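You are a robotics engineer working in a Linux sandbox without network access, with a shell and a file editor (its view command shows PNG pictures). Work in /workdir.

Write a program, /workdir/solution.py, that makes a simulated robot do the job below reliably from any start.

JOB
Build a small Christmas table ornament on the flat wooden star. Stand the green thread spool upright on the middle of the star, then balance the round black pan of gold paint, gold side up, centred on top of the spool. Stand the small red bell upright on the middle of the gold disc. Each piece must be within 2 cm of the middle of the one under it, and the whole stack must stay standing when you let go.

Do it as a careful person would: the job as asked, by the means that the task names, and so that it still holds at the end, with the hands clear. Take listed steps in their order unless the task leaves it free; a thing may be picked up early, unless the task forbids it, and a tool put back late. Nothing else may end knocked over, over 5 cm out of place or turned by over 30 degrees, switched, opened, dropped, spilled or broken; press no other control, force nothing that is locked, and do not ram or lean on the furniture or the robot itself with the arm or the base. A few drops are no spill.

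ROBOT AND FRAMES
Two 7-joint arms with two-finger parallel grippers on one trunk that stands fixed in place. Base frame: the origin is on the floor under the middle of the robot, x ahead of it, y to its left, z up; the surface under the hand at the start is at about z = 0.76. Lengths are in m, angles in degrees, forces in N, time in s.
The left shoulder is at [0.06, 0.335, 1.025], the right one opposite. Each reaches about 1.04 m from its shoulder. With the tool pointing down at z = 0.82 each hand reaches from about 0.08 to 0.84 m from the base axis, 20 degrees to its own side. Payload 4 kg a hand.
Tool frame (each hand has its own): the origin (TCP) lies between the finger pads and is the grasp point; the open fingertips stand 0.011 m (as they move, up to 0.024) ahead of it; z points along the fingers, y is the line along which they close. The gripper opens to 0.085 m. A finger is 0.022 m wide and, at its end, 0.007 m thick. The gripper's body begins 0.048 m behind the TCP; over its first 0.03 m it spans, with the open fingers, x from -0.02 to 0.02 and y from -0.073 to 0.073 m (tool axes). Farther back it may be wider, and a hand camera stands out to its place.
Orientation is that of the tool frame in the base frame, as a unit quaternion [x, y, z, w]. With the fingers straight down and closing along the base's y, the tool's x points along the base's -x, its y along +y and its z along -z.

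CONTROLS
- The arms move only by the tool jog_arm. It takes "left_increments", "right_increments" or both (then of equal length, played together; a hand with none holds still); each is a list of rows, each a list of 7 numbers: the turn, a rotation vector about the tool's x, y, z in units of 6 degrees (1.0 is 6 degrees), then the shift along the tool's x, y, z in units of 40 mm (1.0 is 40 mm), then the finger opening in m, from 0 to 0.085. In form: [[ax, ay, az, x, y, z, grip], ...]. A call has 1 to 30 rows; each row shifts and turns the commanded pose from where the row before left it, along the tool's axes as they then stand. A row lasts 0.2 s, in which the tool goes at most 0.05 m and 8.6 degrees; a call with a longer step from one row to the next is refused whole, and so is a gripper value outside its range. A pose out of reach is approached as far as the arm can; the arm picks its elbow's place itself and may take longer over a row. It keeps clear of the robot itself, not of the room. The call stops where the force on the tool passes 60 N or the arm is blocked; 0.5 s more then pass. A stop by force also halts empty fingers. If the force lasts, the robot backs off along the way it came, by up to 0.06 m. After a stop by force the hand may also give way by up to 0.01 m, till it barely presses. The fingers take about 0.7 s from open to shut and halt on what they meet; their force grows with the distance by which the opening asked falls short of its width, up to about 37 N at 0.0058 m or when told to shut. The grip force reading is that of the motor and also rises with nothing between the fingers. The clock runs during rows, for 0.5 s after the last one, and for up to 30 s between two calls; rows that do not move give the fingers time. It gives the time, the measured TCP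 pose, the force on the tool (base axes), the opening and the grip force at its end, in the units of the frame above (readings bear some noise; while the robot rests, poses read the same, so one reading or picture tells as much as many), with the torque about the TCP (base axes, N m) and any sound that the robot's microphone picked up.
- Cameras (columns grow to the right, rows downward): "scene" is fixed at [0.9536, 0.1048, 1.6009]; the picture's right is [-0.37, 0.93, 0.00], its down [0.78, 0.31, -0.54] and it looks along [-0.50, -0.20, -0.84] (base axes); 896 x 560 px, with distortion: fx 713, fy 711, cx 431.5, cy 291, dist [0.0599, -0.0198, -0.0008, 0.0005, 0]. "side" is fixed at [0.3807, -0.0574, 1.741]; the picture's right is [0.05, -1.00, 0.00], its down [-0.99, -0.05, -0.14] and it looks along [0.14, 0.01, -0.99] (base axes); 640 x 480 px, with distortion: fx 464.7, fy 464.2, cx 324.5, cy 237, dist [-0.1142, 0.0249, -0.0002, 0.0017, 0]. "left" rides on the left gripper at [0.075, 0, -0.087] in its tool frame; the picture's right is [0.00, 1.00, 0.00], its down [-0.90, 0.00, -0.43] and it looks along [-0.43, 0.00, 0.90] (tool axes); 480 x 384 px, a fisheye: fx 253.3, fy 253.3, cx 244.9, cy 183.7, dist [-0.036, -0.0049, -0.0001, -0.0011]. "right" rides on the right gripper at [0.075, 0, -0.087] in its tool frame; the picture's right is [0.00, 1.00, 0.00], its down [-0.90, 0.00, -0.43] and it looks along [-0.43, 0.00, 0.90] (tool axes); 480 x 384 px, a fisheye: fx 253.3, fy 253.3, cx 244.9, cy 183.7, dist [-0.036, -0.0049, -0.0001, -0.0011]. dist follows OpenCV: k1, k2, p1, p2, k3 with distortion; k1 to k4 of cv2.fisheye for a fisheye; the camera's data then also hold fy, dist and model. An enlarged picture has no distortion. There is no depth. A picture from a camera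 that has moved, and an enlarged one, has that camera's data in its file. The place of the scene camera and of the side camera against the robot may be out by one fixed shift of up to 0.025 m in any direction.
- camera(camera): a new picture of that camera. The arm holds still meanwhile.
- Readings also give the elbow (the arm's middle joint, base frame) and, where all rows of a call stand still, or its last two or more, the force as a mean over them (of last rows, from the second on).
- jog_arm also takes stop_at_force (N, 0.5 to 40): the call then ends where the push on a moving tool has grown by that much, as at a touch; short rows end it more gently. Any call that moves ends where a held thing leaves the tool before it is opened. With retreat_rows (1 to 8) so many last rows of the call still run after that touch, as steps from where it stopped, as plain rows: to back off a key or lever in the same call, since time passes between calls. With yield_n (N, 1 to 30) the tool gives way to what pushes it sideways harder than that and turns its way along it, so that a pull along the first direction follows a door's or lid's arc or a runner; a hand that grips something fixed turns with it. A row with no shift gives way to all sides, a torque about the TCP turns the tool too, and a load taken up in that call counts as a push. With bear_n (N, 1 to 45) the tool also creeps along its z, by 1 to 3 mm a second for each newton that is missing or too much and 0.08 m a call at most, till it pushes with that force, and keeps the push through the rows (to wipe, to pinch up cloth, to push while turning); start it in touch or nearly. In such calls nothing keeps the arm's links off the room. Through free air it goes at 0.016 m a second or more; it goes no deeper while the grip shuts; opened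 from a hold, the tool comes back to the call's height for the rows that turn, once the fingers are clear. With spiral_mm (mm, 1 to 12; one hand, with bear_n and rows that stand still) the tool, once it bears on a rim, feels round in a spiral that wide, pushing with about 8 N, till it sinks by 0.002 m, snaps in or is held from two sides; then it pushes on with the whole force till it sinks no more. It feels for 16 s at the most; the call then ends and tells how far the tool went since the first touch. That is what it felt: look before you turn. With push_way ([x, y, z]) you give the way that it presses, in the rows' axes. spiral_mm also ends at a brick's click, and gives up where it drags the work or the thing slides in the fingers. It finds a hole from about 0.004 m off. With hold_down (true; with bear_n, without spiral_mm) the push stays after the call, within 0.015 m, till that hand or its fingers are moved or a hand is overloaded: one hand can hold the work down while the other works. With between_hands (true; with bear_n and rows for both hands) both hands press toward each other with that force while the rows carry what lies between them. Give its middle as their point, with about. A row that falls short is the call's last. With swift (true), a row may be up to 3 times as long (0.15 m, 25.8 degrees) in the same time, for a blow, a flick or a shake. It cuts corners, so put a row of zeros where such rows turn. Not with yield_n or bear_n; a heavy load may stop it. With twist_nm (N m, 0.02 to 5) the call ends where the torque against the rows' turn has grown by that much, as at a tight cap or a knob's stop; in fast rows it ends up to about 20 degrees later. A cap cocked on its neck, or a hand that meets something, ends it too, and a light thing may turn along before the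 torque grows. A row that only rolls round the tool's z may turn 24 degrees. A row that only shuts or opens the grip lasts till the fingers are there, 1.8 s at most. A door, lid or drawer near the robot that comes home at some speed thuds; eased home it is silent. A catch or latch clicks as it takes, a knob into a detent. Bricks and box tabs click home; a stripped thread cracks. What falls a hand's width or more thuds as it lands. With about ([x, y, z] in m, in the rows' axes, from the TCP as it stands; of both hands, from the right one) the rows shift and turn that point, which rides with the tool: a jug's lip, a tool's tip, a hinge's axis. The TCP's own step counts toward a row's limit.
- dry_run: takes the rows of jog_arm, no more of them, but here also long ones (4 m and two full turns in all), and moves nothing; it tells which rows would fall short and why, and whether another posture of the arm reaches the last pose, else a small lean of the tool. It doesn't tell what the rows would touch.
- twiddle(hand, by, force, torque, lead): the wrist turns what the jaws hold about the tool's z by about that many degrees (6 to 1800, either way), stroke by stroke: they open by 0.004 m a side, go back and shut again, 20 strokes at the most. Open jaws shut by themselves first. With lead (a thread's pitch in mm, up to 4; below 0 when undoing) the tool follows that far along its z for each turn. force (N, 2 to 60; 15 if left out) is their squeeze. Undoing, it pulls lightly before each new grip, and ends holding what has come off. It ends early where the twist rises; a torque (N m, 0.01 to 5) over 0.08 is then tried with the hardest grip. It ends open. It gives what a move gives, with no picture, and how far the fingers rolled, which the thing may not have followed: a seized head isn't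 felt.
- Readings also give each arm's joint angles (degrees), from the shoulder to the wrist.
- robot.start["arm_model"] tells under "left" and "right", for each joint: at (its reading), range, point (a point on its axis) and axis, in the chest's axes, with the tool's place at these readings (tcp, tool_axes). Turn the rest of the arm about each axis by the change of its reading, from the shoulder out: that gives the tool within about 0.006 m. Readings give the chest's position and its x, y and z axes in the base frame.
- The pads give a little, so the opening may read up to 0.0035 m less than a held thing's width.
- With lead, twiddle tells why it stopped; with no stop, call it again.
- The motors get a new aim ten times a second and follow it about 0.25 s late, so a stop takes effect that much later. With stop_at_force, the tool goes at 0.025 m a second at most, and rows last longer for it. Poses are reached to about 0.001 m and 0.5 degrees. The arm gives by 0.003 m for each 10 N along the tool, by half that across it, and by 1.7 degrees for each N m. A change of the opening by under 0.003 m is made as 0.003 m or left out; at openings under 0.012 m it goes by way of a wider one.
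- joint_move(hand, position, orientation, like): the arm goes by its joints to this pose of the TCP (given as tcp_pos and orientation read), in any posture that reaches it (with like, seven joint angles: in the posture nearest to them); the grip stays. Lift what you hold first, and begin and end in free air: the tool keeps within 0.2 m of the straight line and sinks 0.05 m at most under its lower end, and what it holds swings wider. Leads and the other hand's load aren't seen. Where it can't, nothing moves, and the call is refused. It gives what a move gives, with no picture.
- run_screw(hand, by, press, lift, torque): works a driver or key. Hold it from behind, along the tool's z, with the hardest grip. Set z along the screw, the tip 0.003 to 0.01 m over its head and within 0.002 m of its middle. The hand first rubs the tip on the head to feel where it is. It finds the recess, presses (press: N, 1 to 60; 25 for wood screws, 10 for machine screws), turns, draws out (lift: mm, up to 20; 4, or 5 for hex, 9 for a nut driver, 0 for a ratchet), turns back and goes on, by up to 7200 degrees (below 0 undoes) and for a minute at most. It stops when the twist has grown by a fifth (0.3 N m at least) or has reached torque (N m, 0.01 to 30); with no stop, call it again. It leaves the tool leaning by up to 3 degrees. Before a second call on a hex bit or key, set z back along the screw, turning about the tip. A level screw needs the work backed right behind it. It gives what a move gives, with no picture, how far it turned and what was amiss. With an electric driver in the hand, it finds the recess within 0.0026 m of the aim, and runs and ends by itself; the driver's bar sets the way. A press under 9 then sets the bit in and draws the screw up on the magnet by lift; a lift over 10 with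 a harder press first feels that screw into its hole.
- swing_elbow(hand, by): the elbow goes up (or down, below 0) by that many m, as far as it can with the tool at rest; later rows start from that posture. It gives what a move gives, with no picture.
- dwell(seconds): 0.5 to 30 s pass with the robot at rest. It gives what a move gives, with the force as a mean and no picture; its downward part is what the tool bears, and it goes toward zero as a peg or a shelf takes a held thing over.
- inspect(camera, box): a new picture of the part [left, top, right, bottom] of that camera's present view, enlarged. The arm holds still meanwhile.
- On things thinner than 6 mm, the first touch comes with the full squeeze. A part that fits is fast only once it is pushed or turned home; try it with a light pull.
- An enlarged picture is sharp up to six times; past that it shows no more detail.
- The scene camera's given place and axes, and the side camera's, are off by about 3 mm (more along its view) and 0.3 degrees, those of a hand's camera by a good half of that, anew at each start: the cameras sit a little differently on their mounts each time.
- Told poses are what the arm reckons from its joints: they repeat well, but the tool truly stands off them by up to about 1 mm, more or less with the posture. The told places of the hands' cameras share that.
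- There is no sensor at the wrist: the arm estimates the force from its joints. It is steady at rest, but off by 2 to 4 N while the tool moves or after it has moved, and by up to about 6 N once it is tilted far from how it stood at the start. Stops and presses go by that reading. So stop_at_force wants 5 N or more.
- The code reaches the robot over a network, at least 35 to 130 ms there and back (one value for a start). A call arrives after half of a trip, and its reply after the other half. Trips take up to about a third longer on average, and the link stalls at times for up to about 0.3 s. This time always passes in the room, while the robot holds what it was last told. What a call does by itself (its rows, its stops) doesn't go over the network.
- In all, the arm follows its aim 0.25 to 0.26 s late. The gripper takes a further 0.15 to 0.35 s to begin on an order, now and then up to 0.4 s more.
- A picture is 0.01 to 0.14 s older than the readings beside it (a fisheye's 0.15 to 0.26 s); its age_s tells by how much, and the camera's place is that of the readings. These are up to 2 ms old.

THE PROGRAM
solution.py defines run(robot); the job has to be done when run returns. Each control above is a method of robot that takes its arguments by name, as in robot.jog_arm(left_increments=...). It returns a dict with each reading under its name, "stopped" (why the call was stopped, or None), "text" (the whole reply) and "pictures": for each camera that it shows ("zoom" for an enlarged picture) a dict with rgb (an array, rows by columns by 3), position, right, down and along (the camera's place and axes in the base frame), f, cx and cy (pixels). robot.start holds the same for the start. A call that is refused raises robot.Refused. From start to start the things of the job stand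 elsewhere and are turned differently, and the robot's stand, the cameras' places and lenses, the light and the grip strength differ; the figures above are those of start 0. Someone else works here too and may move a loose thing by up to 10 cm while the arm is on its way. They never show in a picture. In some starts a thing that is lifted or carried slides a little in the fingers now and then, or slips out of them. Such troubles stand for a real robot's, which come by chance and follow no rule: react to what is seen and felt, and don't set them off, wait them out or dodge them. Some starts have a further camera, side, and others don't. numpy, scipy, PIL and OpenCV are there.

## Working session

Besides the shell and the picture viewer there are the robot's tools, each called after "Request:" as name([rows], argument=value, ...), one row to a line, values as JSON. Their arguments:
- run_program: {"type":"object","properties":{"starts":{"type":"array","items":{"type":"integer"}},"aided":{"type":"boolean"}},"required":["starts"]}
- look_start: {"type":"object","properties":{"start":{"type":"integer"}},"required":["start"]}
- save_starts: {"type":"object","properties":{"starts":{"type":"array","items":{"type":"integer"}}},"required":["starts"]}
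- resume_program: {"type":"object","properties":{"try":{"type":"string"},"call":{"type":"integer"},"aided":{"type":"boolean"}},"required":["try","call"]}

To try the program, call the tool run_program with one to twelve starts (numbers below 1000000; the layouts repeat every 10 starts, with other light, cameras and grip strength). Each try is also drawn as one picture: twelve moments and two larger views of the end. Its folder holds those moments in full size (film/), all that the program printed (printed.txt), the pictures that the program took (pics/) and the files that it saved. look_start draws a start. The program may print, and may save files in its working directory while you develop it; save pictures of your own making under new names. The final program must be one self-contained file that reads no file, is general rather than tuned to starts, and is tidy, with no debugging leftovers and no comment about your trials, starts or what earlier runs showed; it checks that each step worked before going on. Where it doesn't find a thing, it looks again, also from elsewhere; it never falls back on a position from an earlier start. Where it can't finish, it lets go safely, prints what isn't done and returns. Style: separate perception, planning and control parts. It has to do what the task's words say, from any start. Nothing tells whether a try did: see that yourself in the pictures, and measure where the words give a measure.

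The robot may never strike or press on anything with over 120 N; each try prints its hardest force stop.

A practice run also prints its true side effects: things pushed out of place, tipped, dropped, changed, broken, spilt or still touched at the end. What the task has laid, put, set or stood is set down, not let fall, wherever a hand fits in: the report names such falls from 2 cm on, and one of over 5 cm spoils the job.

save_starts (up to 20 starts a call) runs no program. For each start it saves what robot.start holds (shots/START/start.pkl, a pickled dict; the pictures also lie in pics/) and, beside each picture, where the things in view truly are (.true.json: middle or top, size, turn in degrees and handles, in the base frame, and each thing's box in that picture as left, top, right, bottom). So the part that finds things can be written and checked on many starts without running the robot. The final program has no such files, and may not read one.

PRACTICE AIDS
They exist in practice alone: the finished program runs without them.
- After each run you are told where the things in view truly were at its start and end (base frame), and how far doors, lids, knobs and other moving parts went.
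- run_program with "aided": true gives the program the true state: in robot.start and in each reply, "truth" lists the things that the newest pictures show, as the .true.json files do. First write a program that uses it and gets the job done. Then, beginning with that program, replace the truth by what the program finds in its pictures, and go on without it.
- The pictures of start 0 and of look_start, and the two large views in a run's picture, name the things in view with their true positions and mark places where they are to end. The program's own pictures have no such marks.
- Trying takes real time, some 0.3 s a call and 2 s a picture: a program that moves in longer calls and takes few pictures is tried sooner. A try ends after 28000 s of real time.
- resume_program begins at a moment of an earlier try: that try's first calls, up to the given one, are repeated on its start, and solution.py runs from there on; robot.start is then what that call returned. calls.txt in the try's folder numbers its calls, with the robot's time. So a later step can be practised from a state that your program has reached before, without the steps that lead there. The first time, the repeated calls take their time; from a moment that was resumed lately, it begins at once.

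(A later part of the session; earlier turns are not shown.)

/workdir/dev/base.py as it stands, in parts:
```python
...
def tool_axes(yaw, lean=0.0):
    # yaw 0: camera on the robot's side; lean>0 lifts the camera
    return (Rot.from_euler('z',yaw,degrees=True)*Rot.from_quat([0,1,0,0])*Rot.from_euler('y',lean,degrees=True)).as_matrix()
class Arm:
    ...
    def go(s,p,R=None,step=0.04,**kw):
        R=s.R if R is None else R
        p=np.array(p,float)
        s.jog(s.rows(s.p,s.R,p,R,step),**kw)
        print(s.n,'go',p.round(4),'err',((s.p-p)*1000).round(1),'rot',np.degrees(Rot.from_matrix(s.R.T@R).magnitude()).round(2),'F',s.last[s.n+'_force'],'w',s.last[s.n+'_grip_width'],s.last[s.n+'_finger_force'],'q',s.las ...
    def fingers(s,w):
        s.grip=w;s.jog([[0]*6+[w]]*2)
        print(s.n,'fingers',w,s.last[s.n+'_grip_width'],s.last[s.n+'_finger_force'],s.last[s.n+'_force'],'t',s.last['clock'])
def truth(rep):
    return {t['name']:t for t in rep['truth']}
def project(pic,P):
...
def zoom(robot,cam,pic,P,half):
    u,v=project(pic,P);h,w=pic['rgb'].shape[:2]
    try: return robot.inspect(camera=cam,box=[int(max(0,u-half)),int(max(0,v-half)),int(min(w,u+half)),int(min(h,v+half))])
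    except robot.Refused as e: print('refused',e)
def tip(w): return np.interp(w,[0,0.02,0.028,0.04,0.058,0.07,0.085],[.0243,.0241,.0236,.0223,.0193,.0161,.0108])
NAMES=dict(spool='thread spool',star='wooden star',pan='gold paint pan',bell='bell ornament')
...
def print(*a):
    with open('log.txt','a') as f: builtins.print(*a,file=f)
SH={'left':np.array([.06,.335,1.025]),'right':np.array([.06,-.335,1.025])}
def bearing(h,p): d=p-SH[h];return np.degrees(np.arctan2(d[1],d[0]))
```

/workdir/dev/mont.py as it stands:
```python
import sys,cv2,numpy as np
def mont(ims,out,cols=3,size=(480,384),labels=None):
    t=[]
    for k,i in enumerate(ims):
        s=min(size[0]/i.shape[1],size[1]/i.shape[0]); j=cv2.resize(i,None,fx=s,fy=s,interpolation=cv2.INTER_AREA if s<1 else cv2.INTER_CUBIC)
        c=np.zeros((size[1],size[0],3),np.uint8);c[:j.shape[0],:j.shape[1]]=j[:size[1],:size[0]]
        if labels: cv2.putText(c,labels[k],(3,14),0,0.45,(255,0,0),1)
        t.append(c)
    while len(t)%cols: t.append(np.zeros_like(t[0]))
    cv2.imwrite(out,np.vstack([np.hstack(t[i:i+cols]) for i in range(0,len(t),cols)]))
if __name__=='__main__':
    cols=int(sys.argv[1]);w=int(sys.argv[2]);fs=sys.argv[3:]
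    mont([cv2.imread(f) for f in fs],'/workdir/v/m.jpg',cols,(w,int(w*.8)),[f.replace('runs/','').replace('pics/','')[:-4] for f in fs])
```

Request:
run_program(starts=[2], aided=true)

```text
start 2: the program ran to its end; ended at 480 s after 296 calls; force stops 0; side effects: none; picture: runs/004_start2/film.png
truly, at the start (base frame, m): thread spool middle [0.651, 0.161, 0.781], turned 166.0 degrees; wooden star middle [0.525, -0.031, 0.762], turned 62.0 degrees; gold paint pan middle [0.578, 0.094, 0.765], turned 114.0 degrees; bell ornament middle [0.601, -0.222, 0.769], turned -169.0 degrees; gift tag middle [0.72, -0.21, 0.76], its own corners [[0.673, -0.184, 0.76], [0.678, -0.244, 0.76], [0.767, -0.236, 0.76], [0.762, -0.176, 0.76]], 100% lying open; gift tag middle [0.715, -0.305, 0.76], its own corners [[0.674, -0.27, 0.76], [0.667, -0.329, 0.76], [0.756, -0.34, 0.76], [0.763, -0.281, 0.76]], 100% lying open; paper burnisher middle [0.752, -0.085, 0.763], turned -4.0 degrees; creasing pen middle [0.76, -0.024, 0.765], turned 6.0 degrees; ink pad lid middle [0.724, -0.43, 0.777], turned to -0.0 degrees (shut 0.0, open 150.0); ink pad middle [0.725, -0.43, 0.767], turned -90.0 degrees; striped card middle [0.825, 0.254, 0.76], its own corners [[0.675, 0.364, 0.76], [0.673, 0.15, 0.76], [0.97, 0.146, 0.76], [0.972, 0.361, 0.76]], 100% lying open; bonbon charm middle [0.754, 0.44, 0.763], turned -117.0 degrees; star stamp middle [0.84, -0.33, 0.79], turned -98.0 degrees; glue stick cap middle [0.9, -0.12, 0.831], turned -90.0 degrees
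truly, at the end (base frame, m): thread spool middle [0.651, 0.16, 0.781], turned 170.0 degrees; wooden star middle [0.525, -0.031, 0.762], turned 62.0 degrees; gold paint pan middle [0.521, 0.098, 0.765], turned -168.0 degrees; bell ornament middle [0.602, -0.229, 0.769], turned -168.0 degrees
truly, parts that move: ink pad lid turns from 0 (shut) to 150 (open) degrees: -0 at the start, -0 to -0 on the way, -0 at the end
```

```bash
cd /workdir; ls . runs/004*; f=$(find . -name log.txt | head -1); grep -E "==|##|STOP|fingers 0.0[12]" $f | grep -v "changed by as much" | sed "s/array//; s/[][()',{}:]//g" | cut -c1-150
```

```text
.:
dev
pics
runs
shots
solution.py
start0
v

runs/004_start2:
calls.txt
film
film.png
log.txt
pics
printed.txt
solution.py
== 0 0.001 0.019  0.601 -0.222  0.769
right fingers 0.019 0.0195 0.2 -0.6 -0.2 1.1 t 20.9
## gripped  0.601 -0.222  0.769 0
## lifted  0.601 -0.222  0.769 0 0.0192 0.0
## later  0.601 -0.222  0.769 0 0.0192 0.0
## down  0.601 -0.223  0.769 0  0.0004  0.0003 -0.0009
## open  0.601 -0.223  0.769 0
== 0 0.001 0.019  0.601 -0.223  0.769
right fingers 0.019 0.0195 0.1 -0.6 0.7 1.4 t 52.7
## gripped  0.601 -0.223  0.769 0
## lifted  0.601 -0.223  0.769 0 0.0195 0.0
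## later  0.601 -0.223  0.769 0 0.0195 0.1
## down  0.601 -0.224  0.769 0  0.0006 -0.0005 -0.0012
## open  0.601 -0.224  0.769 0
== 0 0.0003 0.0205  0.601 -0.224  0.769
right fingers 0.0205 0.0208 0.0 0.5 1.3 1.4 t 84.2
## gripped  0.601 -0.224  0.769 0
## lifted  0.601 -0.224  0.769 0 0.0208 0.1
## later  0.601 -0.224  0.769 0 0.0208 0.0
## down  0.601 -0.224  0.769 0  0.0006  0.     -0.0005
## open  0.601 -0.224  0.769 0
== 0 0.002 0.019  0.601 -0.224  0.769
right fingers 0.019 0.0189 0.0 -0.3 0.1 1.0 t 115.8
## gripped  0.601 -0.224  0.769 0
## lifted  0.601 -0.224  0.769 0 0.0189 0.0
## later  0.601 -0.224  0.769 0 0.0189 0.0
## down  0.601 -0.224  0.769 0 -0.0001 -0.0001 -0.002 
## open  0.601 -0.224  0.769 0
== 0 0.001 0.0175  0.601 -0.224  0.769
right fingers 0.0175 0.0179 0.7 -0.5 0.1 2.5 t 147.6
## gripped  0.601 -0.225  0.769 0
## lifted  0.601 -0.225  0.769 0 0.0176 0.1
## later  0.601 -0.225  0.769 0 0.0176 0.0
## down  0.6   -0.226  0.769 0  0.0005 -0.0003  0.0001
## open  0.6   -0.226  0.769 0
== 0 0.004 0.017  0.6   -0.226  0.769
right fingers 0.017 0.0168 0.1 -1.7 1.1 1.0 t 179.3
## gripped  0.6   -0.228  0.769 0
## lifted  0.6   -0.228  0.769 0 0.0168 0.0
## later  0.6   -0.228  0.769 0 0.0168 0.1
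## down  0.6   -0.227  0.769 0  0.0005 -0.0002 -0.002 
## open  0.6   -0.227  0.769 0
== 0 0.008 0.013  0.6   -0.227  0.769
right fingers 0.013 0.0147 2.8 -0.8 0.6 4.5 t 211.3
## gripped  0.601 -0.228  0.769 0
## lifted  0.6   -0.227  0.799 0 0.0147 2.6
## later  0.6   -0.228  0.8   0 0.0147 2.9
## down  0.6   -0.228  0.769 0  0.0001 -0.0003  0.0002
## open  0.6   -0.228  0.769 0
== 20 0.0005 0.019  0.6   -0.228  0.769
right fingers 0.019 0.0192 0.1 -1.1 1.3 2.0 t 242.5
## gripped  0.601 -0.228  0.769 0
## lifted  0.601 -0.228  0.769 0 0.0192 0.1
## later  0.601 -0.228  0.769 0 0.0192 0.0
## down  0.601 -0.228  0.769 0  0.      0.0001 -0.0005
## open  0.601 -0.228  0.769 0
== 35 0.0005 0.019  0.601 -0.228  0.769
right fingers 0.019 0.0192 0.0 -1.2 0.6 2.4 t 274.4
## gripped  0.601 -0.228  0.769 0
## lifted  0.601 -0.228  0.769 0 0.0192 0.1
## later  0.601 -0.228  0.769 0 0.0192 0.0
## down  0.601 -0.228  0.769 0 -0.0001  0.0002 -0.0009
## open  0.601 -0.228  0.769 0
== 35 0.001 0.0175  0.601 -0.228  0.769
right fingers 0.0175 0.0173 0.1 -0.7 0.0 3.2 t 306.6
## gripped  0.601 -0.227  0.769 0
## lifted  0.601 -0.227  0.769 0 0.0173 0.1
## later  0.601 -0.227  0.769 0 0.0173 0.0
## down  0.602 -0.228  0.769 0 -0.0016 -0.0001 -0.0014
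## open  0.602 -0.228  0.769 0
right fingers 0.019 0.0192 0.1 -2.1 0.1 1.3 t 341.4
right fingers 0.019 0.0192 0.0 0.1 0.4 1.9 t 351.9
right fingers 0.019 0.0192 0.0 -0.3 0.2 1.2 t 360.8
## shown bell name bell ornament centre 0.602 -0.229 0.769 size 0.022 0.022 0.018 yaw -169.0 tilt 0 foot_top_z 0.76 0.778
## shown bell name bell ornament centre 0.602 -0.229 0.769 size 0.022 0.022 0.018 yaw -169.0 tilt 0 foot_top_z 0.76 0.778
## shown bell name bell ornament centre 0.602 -0.229 0.769 size 0.022 0.022 0.018 yaw -169.0 tilt 0 foot_top_z 0.76 0.778
STOP stopped in row 14 left hand the held thing left the tool; the commanded pose is now the measured one
STOP stopped in row 5 right hand the arm was blocked upper arm on something outside; the commanded pose is now the measured one
## shown pan name gold paint pan centre 0.521 0.098 0.765 size 0.058 0.058 0.011 yaw -168.0 tilt 0 foot_top_z 0.76 0.771
## shown pan name gold paint pan centre 0.521 0.098 0.765 size 0.058 0.058 0.011 yaw -168.0 tilt 0 foot_top_z 0.76 0.771
## shown pan name gold paint pan centre 0.521 0.098 0.765 size 0.058 0.058 0.011 yaw -168.0 tilt 0 foot_top_z 0.76 0.771
left fingers 0.025 0.0275 5.9 0.0 -2.2 2.4 t 447.8
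STOP stopped in row 5 right hand the arm was blocked upper arm on something outside; the commanded pose is now the measured one
## shown spool name thread spool centre 0.5 0.099 0.973 size 0.028 0.028 0.043 yaw -83.0 tilt 0 foot_top_z 0.951 0.995
## shown spool name thread spool centre 0.501 0.083 0.98 size 0.028 0.028 0.043 yaw -81.0 tilt 40 foot_top_z 0.954 1.007
## shown spool name thread spool centre 0.499 0.074 0.993 size 0.028 0.028 0.043 yaw -64.0 tilt 75 foot_top_z 0.972 1.013
```

```bash
cd /workdir; grep -B2 -A1 -E "blocked|left the tool" runs/004_start2/log.txt | cut -c1-200 | head -12; python3 dev/mont.py 4 440 $(ls runs/004_start2/pics/*.png | grep -v 000_ | head -4) $(ls runs/004_start2/pics/*.png | grep zoom| tail -3) runs/004_start2/film/$(ls runs/004_start2/film | sed -n 11p)
```

```text
left fingers 0.055 0.0576 6.4 [-0.6, -3.4, 0.9] t 405.7
left go [0.578  0.094  0.8813] err [0.1 0.5 0.8] rot 0.16 F [-1.0, -2.1, 0.1] w 0.0576 7.1 q [40.5, 45.4, 31.2, 74.1, -23.6, 66.9, 17.1] t 407.6
STOP stopped in row 14 (left hand): the held thing left the tool; the commanded pose is now the measured one
left go [0.5 0.1 1. ] err [  8.9  -1.4 -13.2] rot 13.24 F [-0.4, -0.8, 0.3] w 0.0544 0.0 q [60.3, 38.4, 60.8, 80.2, -33.5, 80.5, -76.3] t 411.9
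right go [ 0.45 -0.25  1.  ] err [-0.5  1.1 -0.6] rot 0.34 F [-2.6, 0.5, 1.3] w 0.0403 0.1 q [-23.3, 0.3, -23.9, 124.1, -27.0, 32.1, 49.7] t 413.7
STOP stopped in row 5 (right hand): the arm was blocked (upper arm on something outside); the commanded pose is now the measured one
right go [ 0.47 -0.04  0.92] err [ -11.  -124.6   52.2] rot 46.23 F [-2.8, -2.2, 2.2] w 0.0403 0.0 q [-60.2, 33.6, -79.0, 137.4, -3.5, -6.4, 41.5] t 418.3
--
left go [0.5 0.1 1. ] err [0.  0.8 0.4] rot 0.37 F [-0.3, -0.8, 0.5] w 0.0275 6.4 q [62.0, 37.3, 62.7, 80.0, -32.7, 82.3, -90.1] t 454.2
right go [ 0.45 -0.25  1.  ] err [0.7 0.8 0.3] rot 0.27 F [-2.9, -1.3, 0.9] w 0.0403 0.1 q [-77.1, 9.5, -84.2, 122.9, -5.9, 29.0, 29.7] t 456.2
STOP stopped in row 5 (right hand): the arm was blocked (upper arm on something outside); the commanded pose is now the measured one
right go [ 0.47 -0.04  0.92] err [  -9.9 -137.1   49.8] rot 46.07 F [-3.7, -0.5, 2.5] w 0.0403 0.1 q [-62.7, 34.9, -79.1, 137.5, 0.1, -5.5, 40.5] t 457.7
```

View /workdir/v/m.jpg

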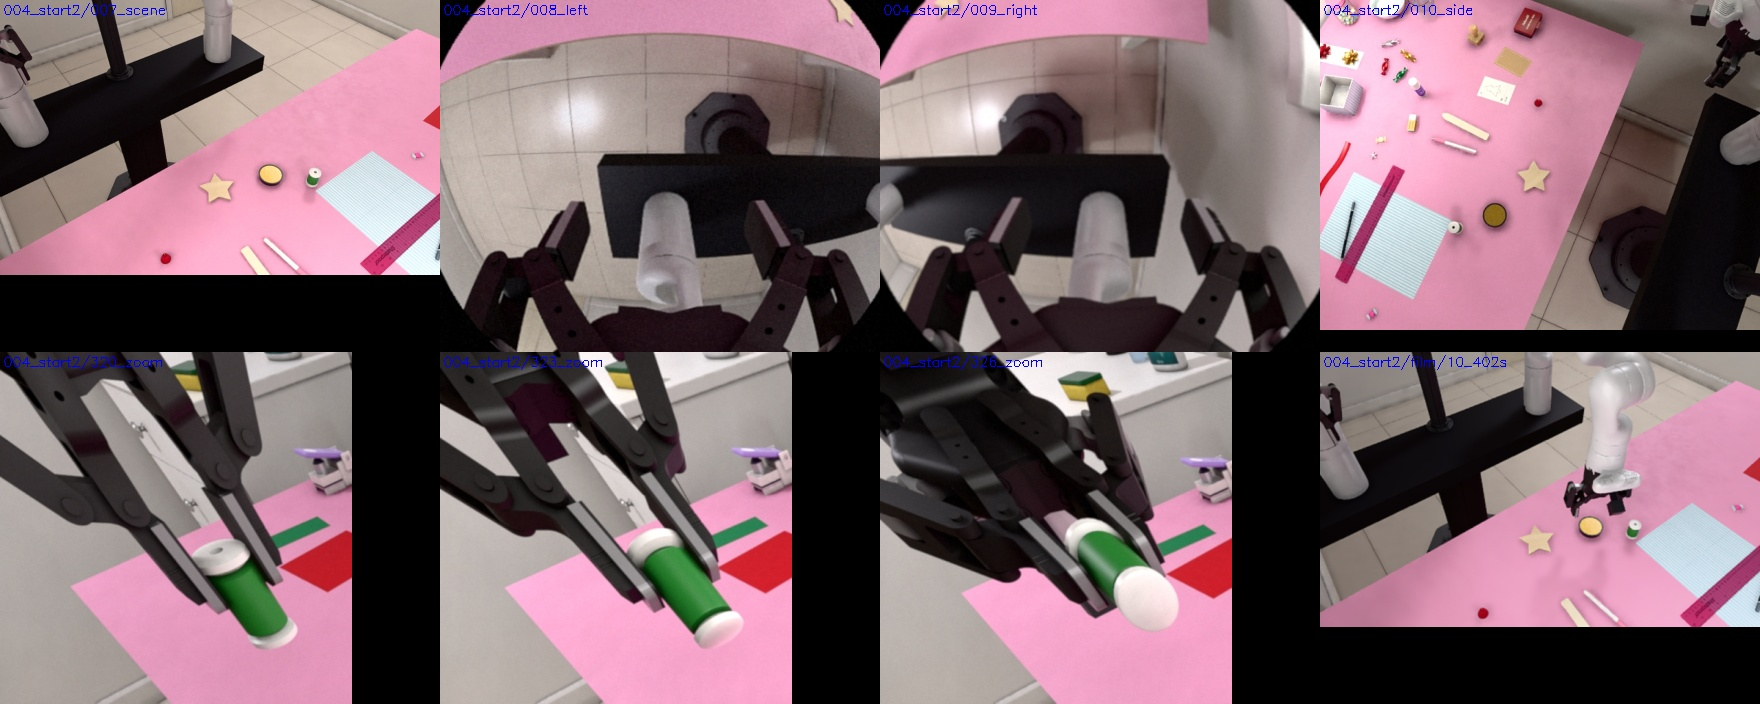

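```bash
cd /workdir; cat dev/base.py > solution.py; cat >> solution.py <<'E'
def run(robot):
    A={h:Arm(robot,h) for h in SH}
    park={h:np.array([.33,SH[h][1],1.0]) for h in SH}
    def jm(h,p,R,like):
        a=A[h];a.last=robot.joint_move(hand=h,position=list(map(float,p)),orientation=list(map(float,Rot.from_matrix(R).as_quat())),like=like)
        print('## jm',h,a.last[h+'_joint angles'],a.p-p,a.last[h+'_elbow'],a.last['clock'],a.last['stopped'])
    for h,a in A.items(): jm(h,park[h],tool_axes(180),[0,0,0,110,0,70,0])
    robot.camera(camera='scene')
    a=A['right'];L=A['left']
    def where(n):
        t=truth(robot.dwell(seconds=.5))[NAMES[n]];return np.array(t['centre']),t['tilt']
    def pose(h,c,z,l,low,w,yaw=None):
        R=tool_axes(bearing(h,c)+180 if yaw is None else yaw,l)
        return np.r_[c[:2],z+low+.011*abs(np.sin(np.radians(l)))]-R[:,2]*tip(w)+R[:,0]*[1,1,0]*np.clip(0.006*np.sin(np.radians(l))/.34,-.007,.007),R
    L.go([.52,.2,.92],tool_axes(120,40));L.go([.56,.02,.84],tool_axes(100,60))
    rep=robot.camera(camera='left');pl=rep['pictures']['left'];zoom(robot,'left',pl,where('bell')[0],25)
    for l,low,ask in ((0,.0005,.013),(0,.002,.013),(0,.004,.013),(0,.006,.013),(0,.008,.012),(0,.011,.012),(0,.004,.012),(20,.002,.0125),(35,.002,.0125),(-25,.002,.0125)):
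        o,_=where('bell');p,R=pose('right',o,.76,l,low,.016)
        print('==',l,low,ask,o)
        a.grip=.035
        a.go(p+[0,0,.04],R);a.go(p+[0,0,.003],R,.015);a.go(p,R,.003)
        a.fingers(ask);print('## gripped',where('bell'))
        a.go(p+[0,0,.03],R,.015);print('## lifted',where('bell'),a.last['right_grip_width'],a.last['right_finger_force'])
        a.go(p+[-.1,0,.03],R,.04);a.go(p+[0,0,.03],R,.04);robot.dwell(seconds=10);a.go(p+[0,0,.03],R,.04)
        print('## later',where('bell'),a.last['right_grip_width'],a.last['right_finger_force'])
        a.go(p+[0,0,.005],R,.015);a.go(p-[0,0,.004],R,.001,stop_at_force=5);print('## down',where('bell'),(a.p-p).round(4))
        a.fingers(.03);a.go(p+[0,0,.04],R);print('## open',where('bell'))
    L.go([.52,.15,.9],tool_axes(100,60));L.go([.52,.15,.92],tool_axes(90,95))
    for yaw,w in ((180,.03),(270,.03),(270,.085),(90,.058)):
        a.grip=w
        if yaw==90:a.go([.52,-.15,.92],tool_axes(180))
        a.go([.52,-.15,.92],tool_axes(yaw));a.fingers(w)
        rep=robot.camera(camera='left');r=zoom(robot,'left',rep['pictures']['left'],a.p+[0,0,.07],90)
        pickle.dump((r['pictures']['zoom'],a.p,a.R,w),open(f'g{yaw}_{int(w*1000)}.pkl','wb'))
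    print('##',a.last['right_elbow'],a.last['right_joint angles'])
    r=robot.swing_elbow(hand='right',by=0.3);print('##',r['right_elbow'],r['right_joint angles'],r['right_tcp_pos'],r['clock']-a.last['clock'],r['text'][-200:])
E
```

```text
(no output)
```

Request:
run_program(starts=[2], aided=true)

```text
start 2: the program ran to its end; ended at 363 s after 218 calls; force stops 0; side effects: none; picture: runs/005_start2/film.png
truly, at the start (base frame, m): thread spool middle [0.651, 0.161, 0.781], turned 166.0 degrees; wooden star middle [0.525, -0.031, 0.762], turned 62.0 degrees; gold paint pan middle [0.578, 0.094, 0.765], turned 114.0 degrees; bell ornament middle [0.601, -0.222, 0.769], turned -169.0 degrees; gift tag middle [0.72, -0.21, 0.76], its own corners [[0.673, -0.184, 0.76], [0.678, -0.244, 0.76], [0.767, -0.236, 0.76], [0.762, -0.176, 0.76]], 100% lying open; gift tag middle [0.715, -0.305, 0.76], its own corners [[0.674, -0.27, 0.76], [0.667, -0.329, 0.76], [0.756, -0.34, 0.76], [0.763, -0.281, 0.76]], 100% lying open; paper burnisher middle [0.752, -0.085, 0.763], turned -4.0 degrees; creasing pen middle [0.76, -0.024, 0.765], turned 6.0 degrees; ink pad lid middle [0.724, -0.43, 0.777], turned to -0.0 degrees (shut 0.0, open 150.0); ink pad middle [0.725, -0.43, 0.767], turned -90.0 degrees; striped card middle [0.825, 0.254, 0.76], its own corners [[0.675, 0.364, 0.76], [0.673, 0.15, 0.76], [0.97, 0.146, 0.76], [0.972, 0.361, 0.76]], 100% lying open; bonbon charm middle [0.754, 0.44, 0.763], turned -117.0 degrees; star stamp middle [0.84, -0.33, 0.79], turned -98.0 degrees; glue stick cap middle [0.9, -0.12, 0.831], turned -90.0 degrees
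truly, at the end (base frame, m): thread spool middle [0.651, 0.161, 0.781], turned 166.0 degrees; wooden star middle [0.525, -0.031, 0.762], turned 62.0 degrees; gold paint pan middle [0.578, 0.094, 0.765], turned 114.0 degrees; bell ornament middle [0.522, -0.245, 0.768], turned 2.0 degrees; gift tag middle [0.72, -0.21, 0.76], its own corners [[0.673, -0.184, 0.76], [0.678, -0.244, 0.76], [0.767, -0.236, 0.76], [0.762, -0.176, 0.76]], 100% lying open; paper burnisher middle [0.752, -0.085, 0.763], turned -4.0 degrees; gift tag middle [0.715, -0.305, 0.76], its own corners [[0.674, -0.27, 0.76], [0.667, -0.329, 0.76], [0.756, -0.34, 0.76], [0.763, -0.281, 0.76]], 100% lying open; creasing pen middle [0.76, -0.024, 0.765], turned 6.0 degrees; striped card middle [0.825, 0.254, 0.76], its own corners [[0.675, 0.364, 0.76], [0.673, 0.15, 0.76], [0.97, 0.146, 0.76], [0.972, 0.361, 0.76]], 100% lying open; ink pad lid middle [0.724, -0.43, 0.777], turned to -0.0 degrees (shut 0.0, open 150.0); ink pad middle [0.725, -0.43, 0.767], turned -90.0 degrees; ruler middle [0.864, 0.245, 0.761], turned -91.0 degrees; glue stick cap middle [0.9, -0.12, 0.831], turned -90.0 degrees; star stamp middle [0.84, -0.33, 0.79], turned -98.0 degrees; glue stick middle [0.9, -0.12, 0.797], turned -90.0 degrees; bonbon charm middle [0.754, 0.44, 0.763], turned -117.0 degrees
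truly, parts that move: ink pad lid turns from 0 (shut) to 150 (open) degrees: -0 at the start, -0 to -0 on the way, -0 at the end
```

```bash
cd /workdir; f=runs/005*/log.txt; grep -E "==|##|STOP|fingers 0.01" $f | grep -v "changed by as much" | sed "s/array//; s/[][()',{}:]//g; s/## //; s/  */ /g" | cut -c1-200 | tr '\n' '|' | sed 's/==/\n/g'; tail -3 $f
```

```text
jm left -7.6 -1.6 -6.4 117.2 0.1 64.4 1.4 4.e-04 2.e-04 1.e-04 0.0471 0.3338 1.445 8.5 None|jm right -15.4 -1.5 -13.8 116.9 -0.3 64.6 1.9 0. 0.0005 0.0004 0.0471 -0.3321 1.4449 16.3 None|
 0 0.0005 0.013 0.601 -0.222 0.769|right fingers 0.013 0.0184 13.0 -1.5 0.5 2.5 t 30.9|gripped 0.601 -0.222 0.769 0|lifted 0.601 -0.223 0.796 2 0.0157 7.7|later 0.601 -0.223 0.797 2 0.0157 7.7|down 0.601 -0.222 0.769 1 -0.0002 0.0002 0.0034|open 0.601 -0.223 0.769 0|
 0 0.002 0.013 0.601 -0.223 0.769|right fingers 0.013 0.0168 9.4 0.0 0.4 1.6 t 62.1|gripped 0.601 -0.224 0.769 0|lifted 0.601 -0.223 0.798 0 0.0168 7.8|later 0.601 -0.223 0.799 0 0.0163 8.2|down 0.601 -0.223 0.769 0 -0.0006 0.0006 0.0004|open 0.601 -0.223 0.769 0|
 0 0.004 0.013 0.601 -0.223 0.769|right fingers 0.013 0.0157 5.1 -0.5 0.0 0.7 t 94.0|gripped 0.601 -0.224 0.769 0|lifted 0.601 -0.224 0.799 0 0.0157 5.4|later 0.601 -0.224 0.8 0 0.0157 5.4|down 0.6 -0.224 0.769 0 -0.0005 -0.0001 0.0002|open 0.6 -0.224 0.769 0|
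 0 0.006 0.013 0.6 -0.224 0.769|right fingers 0.013 0.0147 3.8 0.3 -0.5 0.9 t 125.5|gripped 0.601 -0.225 0.769 0|lifted 0.601 -0.224 0.798 1 0.0147 3.8|STOP stopped in row 3 right hand the held thing left the tool; the commanded pose is now the measured one|later 0.549 -0.224 0.769 0 0.0128 0.0|down 0.549 -0.224 0.769 0 -0.0003 -0.0008 -0.0038|open 0.549 -0.224 0.769 0|
 0 0.008 0.012 0.549 -0.224 0.769|right fingers 0.012 0.0147 4.6 -0.8 1.3 1.7 t 157.5|gripped 0.549 -0.225 0.769 1|lifted 0.549 -0.225 0.799 1 0.0147 4.6|later 0.549 -0.224 0.799 1 0.0144 4.1|down 0.549 -0.224 0.769 0 -0.0003 0.0001 0.0008|open 0.549 -0.224 0.769 0|
 0 0.011 0.012 0.549 -0.224 0.769|right fingers 0.012 0.0141 2.8 -0.6 1.0 2.3 t 188.6|gripped 0.549 -0.225 0.769 0|lifted 0.549 -0.224 0.799 0 0.0141 3.6|STOP stopped in row 3 right hand the held thing left the tool; the commanded pose is now the measured one|later 0.528 -0.277 0.768 107 0.012 0.0|down 0.528 -0.277 0.768 107 0.0006 -0.0001 -0.0043|open 0.528 -0.277 0.768 107|
 0 0.004 0.012 0.528 -0.277 0.768|right fingers 0.012 0.0189 18.2 -0.9 1.6 1.1 t 220.5|gripped 0.528 -0.278 0.768 105|lifted 0.528 -0.277 0.797 105 0.0189 17.5|later 0.527 -0.277 0.797 105 0.0189 17.0|down 0.528 -0.277 0.768 105 0.0001 -0.0001 0.001 |open 0.528 -0.277 0.768 107|
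 20 0.002 0.0125 0.528 -0.277 0.768|right fingers 0.0125 0.0195 17.3 -1.1 0.5 2.3 t 251.9|gripped 0.528 -0.277 0.768 106|STOP stopped in row 3 right hand the held thing left the tool; the commanded pose is now the measured one|lifted 0.525 -0.249 0.768 107 0.0109 0.1|later 0.525 -0.249 0.768 107 0.0136 0.0|down 0.524 -0.249 0.768 107 0.0001 -0.0002 -0.0021|open 0.524 -0.242 0.768 107|
 35 0.002 0.0125 0.524 -0.242 0.768|right fingers 0.0125 0.0195 23.1 -0.4 1.0 3.6 t 284.2|gripped 0.524 -0.243 0.768 105|lifted 0.523 -0.243 0.798 104 0.0192 23.1|later 0.522 -0.243 0.798 103 0.0192 22.7|down 0.523 -0.243 0.769 103 -0.0001 -0. 0.0006|open 0.522 -0.243 0.768 107|
 -25 0.002 0.0125 0.522 -0.243 0.768|right fingers 0.0125 0.0192 17.9 -0.5 -0.6 0.5 t 316.7|gripped 0.523 -0.244 0.768 106|lifted 0.522 -0.244 0.797 106 0.0192 18.1|later 0.522 -0.244 0.797 106 0.0192 18.0|down 0.523 -0.245 0.768 106 0.0004 -0.0008 0.0005|open 0.522 -0.245 0.768 107|0.2469 -0.197 1.3779 36.9 32.6 25.0 88.7 -14.9 62.0 -98.6|0.257 -0.229 1.3829 28.5 31.6 11.6 88.2 -6.8 60.9 -105.5 0.5201 -0.1507 0.9197 1.5 t_elbow 0.257 -0.229 1.3829|right hand out of reach, approached as far as the arm can: row 1
chest position: [-0.0002, 0.0, 1.0249]
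chest axes: [[1.0, 0.0, 0.0], [0.0, 1.0, 0.0], [0.0, 0.0, 1.0]]
```

```bash
cd /workdir; cat > /tmp/g.py <<'E'
import sys;sys.path.insert(0,'dev')
from base import *
from mont import mont
import glob,json
ims=[]
def plane(pic,O,U,V,ur,vr,res,grid):
    u=np.arange(ur[0],ur[1],res);v=np.arange(vr[0],vr[1],res)
    P=O+u[None,:,None]*U+v[:,None,None]*V
    m=project(pic,P).astype(np.float32)
    im=cv2.remap(pic['rgb'][...,::-1].copy(),m[...,0],m[...,1],cv2.INTER_CUBIC)
    im=(255*(im/255)**.7).astype(np.uint8)
    for g in np.arange(-.3,.3,grid):
        x=int(round((g-ur[0])/res));y=int(round((g-vr[0])/res))
        o=im.copy();cv2.line(o,(x,0),(x,2000),(0,255,0),1);cv2.line(o,(0,y),(2000,y),(0,255,0),1);im=cv2.addWeighted(o,.35,im,.65,0)
        cv2.putText(im,str(int(round(g*1000))),(x,12),0,.35,(255,0,0));cv2.putText(im,str(int(round(g*1000))),(0,y),0,.35,(255,0,0))
    return im
for n,ax in (('g180_30',0),('g270_30',1),('g270_85',1),('g90_58',1)):
    pic,p,R,w=pickle.load(open(f'runs/005_start2/{n}.pkl','rb'))
    ims.append(plane(pic,p,R[:,ax],R[:,2],(-.12,.12),(-.2,.04),.0004,.02))
f=sorted(glob.glob('runs/005_start2/pics/*zoom.png'))[0]
pic={k:np.array(v) for k,v in json.load(open(f[:-3]+'json')).items()};pic['rgb']=cv2.imread(f)[...,::-1]
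O=np.array([.601,-.222,.76]);d=O-pic['position'];U=np.cross(d,[0,0,1]);U/=np.linalg.norm(U)
builtins.print(np.degrees(np.arcsin(d[2]/np.linalg.norm(d))))
ims.append(plane(pic,O,U,np.array([0,0,-1.]),(-.021,.021),(-.032,.010),.00007,.004))
mont(ims,'v/m.jpg',3,(600,600))
E
python3 /tmp/g.py
```

```text
-33.51582989793737
```

View /workdir/v/m.jpg

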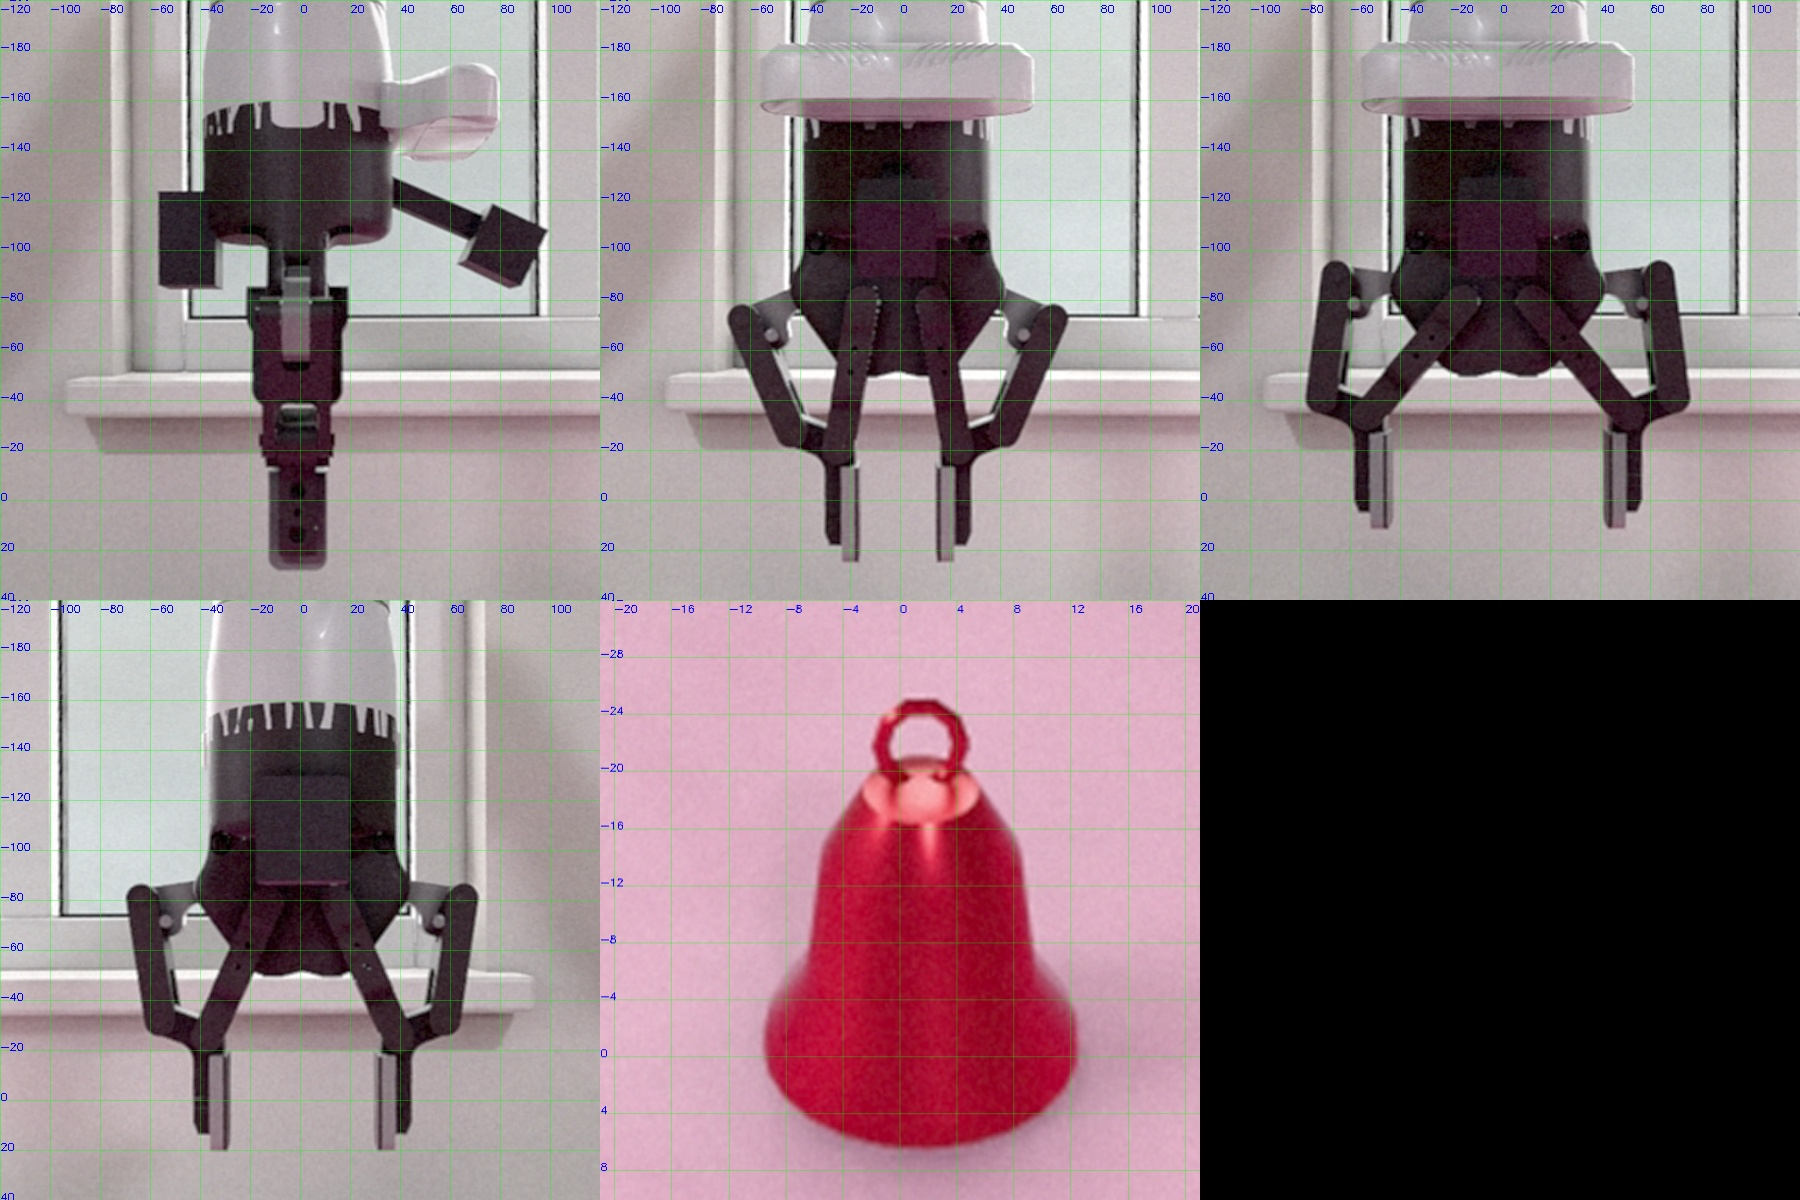

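```bash
cd /workdir; cat > /tmp/c.py <<'E'
import json,glob,pickle,numpy as np,cv2
rows={}
for s in range(20):
    st=pickle.load(open(f'shots/{s}/start.pkl','rb'))
    for c,p in st['pictures'].items():
        im=cv2.GaussianBlur(p['rgb'],(0,0),.8).astype(float);R,G,B=im[...,0],im[...,1],im[...,2]
        m=(R>110)&(G<.85*R)&(G>.45*R)&(B>1.05*G)
        tab=np.median(im[m],0);rows.setdefault('table',[]).append(tab)
        n=im/tab*[220,145,180]
        t=n[m][::200];rows.setdefault('tablepx',[]).extend(t)
        for t in json.load(open(f'shots/{s}/pics/000_{c}.true.json'))['things']:
            b=t.get('box')
            if not b: continue
            x,y=(b[0]+b[2])//2,(b[1]+b[3])//2
            if 2<x<im.shape[1]-2 and 2<y<im.shape[0]-2 and im[y,x].max()>70:
                nm=t['name']
                if nm=='gift tag': nm+=' w' if n[y,x,2]>.85*n[y,x,1] else ' k'
                rows.setdefault(nm,[]).append(n[y,x])
for k,v in rows.items():
    v=np.array(v)
    if len(v)<12: continue
    f=lambda a:np.percentile(a,[3,10,50,90,97]).round(2)
    print(f'{k:16s}',len(v),'R',f(v[:,0]).astype(int),'G/R',f(v[:,1]/v[:,0]),'B/G',f(v[:,2]/(v[:,1]+1)),'B/R',f(v[:,2]/v[:,0]))
E
python3 /tmp/c.py
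```

```text
table            80 R [187 195 221 244 253] G/R [0.65 0.65 0.68 0.7  0.71] B/G [1.17 1.18 1.22 1.26 1.29] B/R [0.77 0.78 0.83 0.88 0.91]
tablepx          49037 R [169 195 220 241 253] G/R [0.62 0.64 0.66 0.7  0.74] B/G [1.17 1.2  1.23 1.26 1.27] B/R [0.78 0.8  0.82 0.85 0.88]
thread spool     73 R [ 46  56 181 237 241] G/R [0.91 0.94 0.97 1.55 1.73] B/G [0.48 0.53 0.97 1.01 1.03] B/R [0.7  0.78 0.94 0.98 0.99]
wooden star      80 R [206 210 222 237 240] G/R [0.85 0.86 0.87 0.88 0.9 ] B/G [0.81 0.83 0.84 0.87 0.89] B/R [0.71 0.71 0.73 0.76 0.79]
gold paint pan   78 R [122 128 165 241 252] G/R [0.73 0.74 0.77 0.85 0.89] B/G [0.22 0.25 0.36 0.71 0.81] B/R [0.17 0.19 0.28 0.6  0.71]
bell ornament    80 R [119 125 146 167 177] G/R [0.01 0.01 0.02 0.05 0.07] B/G [ 2.68  3.36  6.58 10.7  12.36] B/R [0.14 0.15 0.17 0.19 0.2 ]
gift tag w       77 R [217 221 236 245 253] G/R [0.93 0.94 0.96 0.97 0.98] B/G [0.96 0.98 1.   1.02 1.03] B/R [0.9  0.93 0.96 0.99 1.  ]
gift tag k       71 R [178 183 198 211 213] G/R [0.74 0.76 0.78 0.8  0.81] B/G [0.69 0.71 0.74 0.79 0.82] B/R [0.52 0.55 0.58 0.64 0.66]
paper burnisher  75 R [220 223 238 249 254] G/R [0.9  0.91 0.93 0.94 0.95] B/G [0.89 0.9  0.92 0.96 0.99] B/R [0.82 0.83 0.86 0.89 0.93]
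creasing pen     59 R [204 209 233 250 261] G/R [0.61 0.84 0.92 0.95 0.96] B/G [1.01 1.02 1.04 1.07 1.23] B/R [0.76 0.9  0.95 0.98 1.  ]
ink pad lid      61 R [ 91 125 150 175 185] G/R [0.25 0.34 0.55 0.65 0.68] B/G [0.97 0.99 1.04 1.17 1.26] B/R [0.32 0.37 0.57 0.68 0.71]
ink pad          55 R [ 77 112 156 184 202] G/R [0.25 0.3  0.55 0.69 0.74] B/G [0.98 1.   1.07 1.25 1.42] B/R [0.32 0.37 0.59 0.71 0.77]
star stamp       47 R [119 122 145 176 184] G/R [0.6  0.6  0.65 0.71 0.74] B/G [0.49 0.51 0.64 0.77 0.81] B/R [0.31 0.32 0.4  0.53 0.56]
glue stick cap   18 R [211 217 245 265 270] G/R [0.82 0.82 0.95 0.98 0.98] B/G [1.   1.01 1.03 1.08 1.09] B/R [0.88 0.89 0.97 1.01 1.02]
glue stick       13 R [129 138 149 170 214] G/R [0.51 0.55 0.61 0.66 0.79] B/G [1.31 1.69 1.81 2.3  2.52] B/R [1.   1.09 1.12 1.28 1.31]
striped card     49 R [145 184 198 206 210] G/R [0.93 1.01 1.07 1.09 1.1 ] B/G [1.02 1.05 1.07 1.08 1.08] B/R [0.95 1.04 1.15 1.17 1.18]
bonbon charm     22 R [196 199 216 234 235] G/R [0.32 0.33 0.4  0.65 0.69] B/G [1.23 1.26 1.82 2.02 2.09] B/R [0.67 0.68 0.71 0.81 0.86]
ruler            22 R [124 139 157 168 179] G/R [0.31 0.32 0.4  0.55 0.95] B/G [1.05 1.43 1.71 2.01 2.05] B/R [0.64 0.65 0.69 0.8  1.  ]
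```

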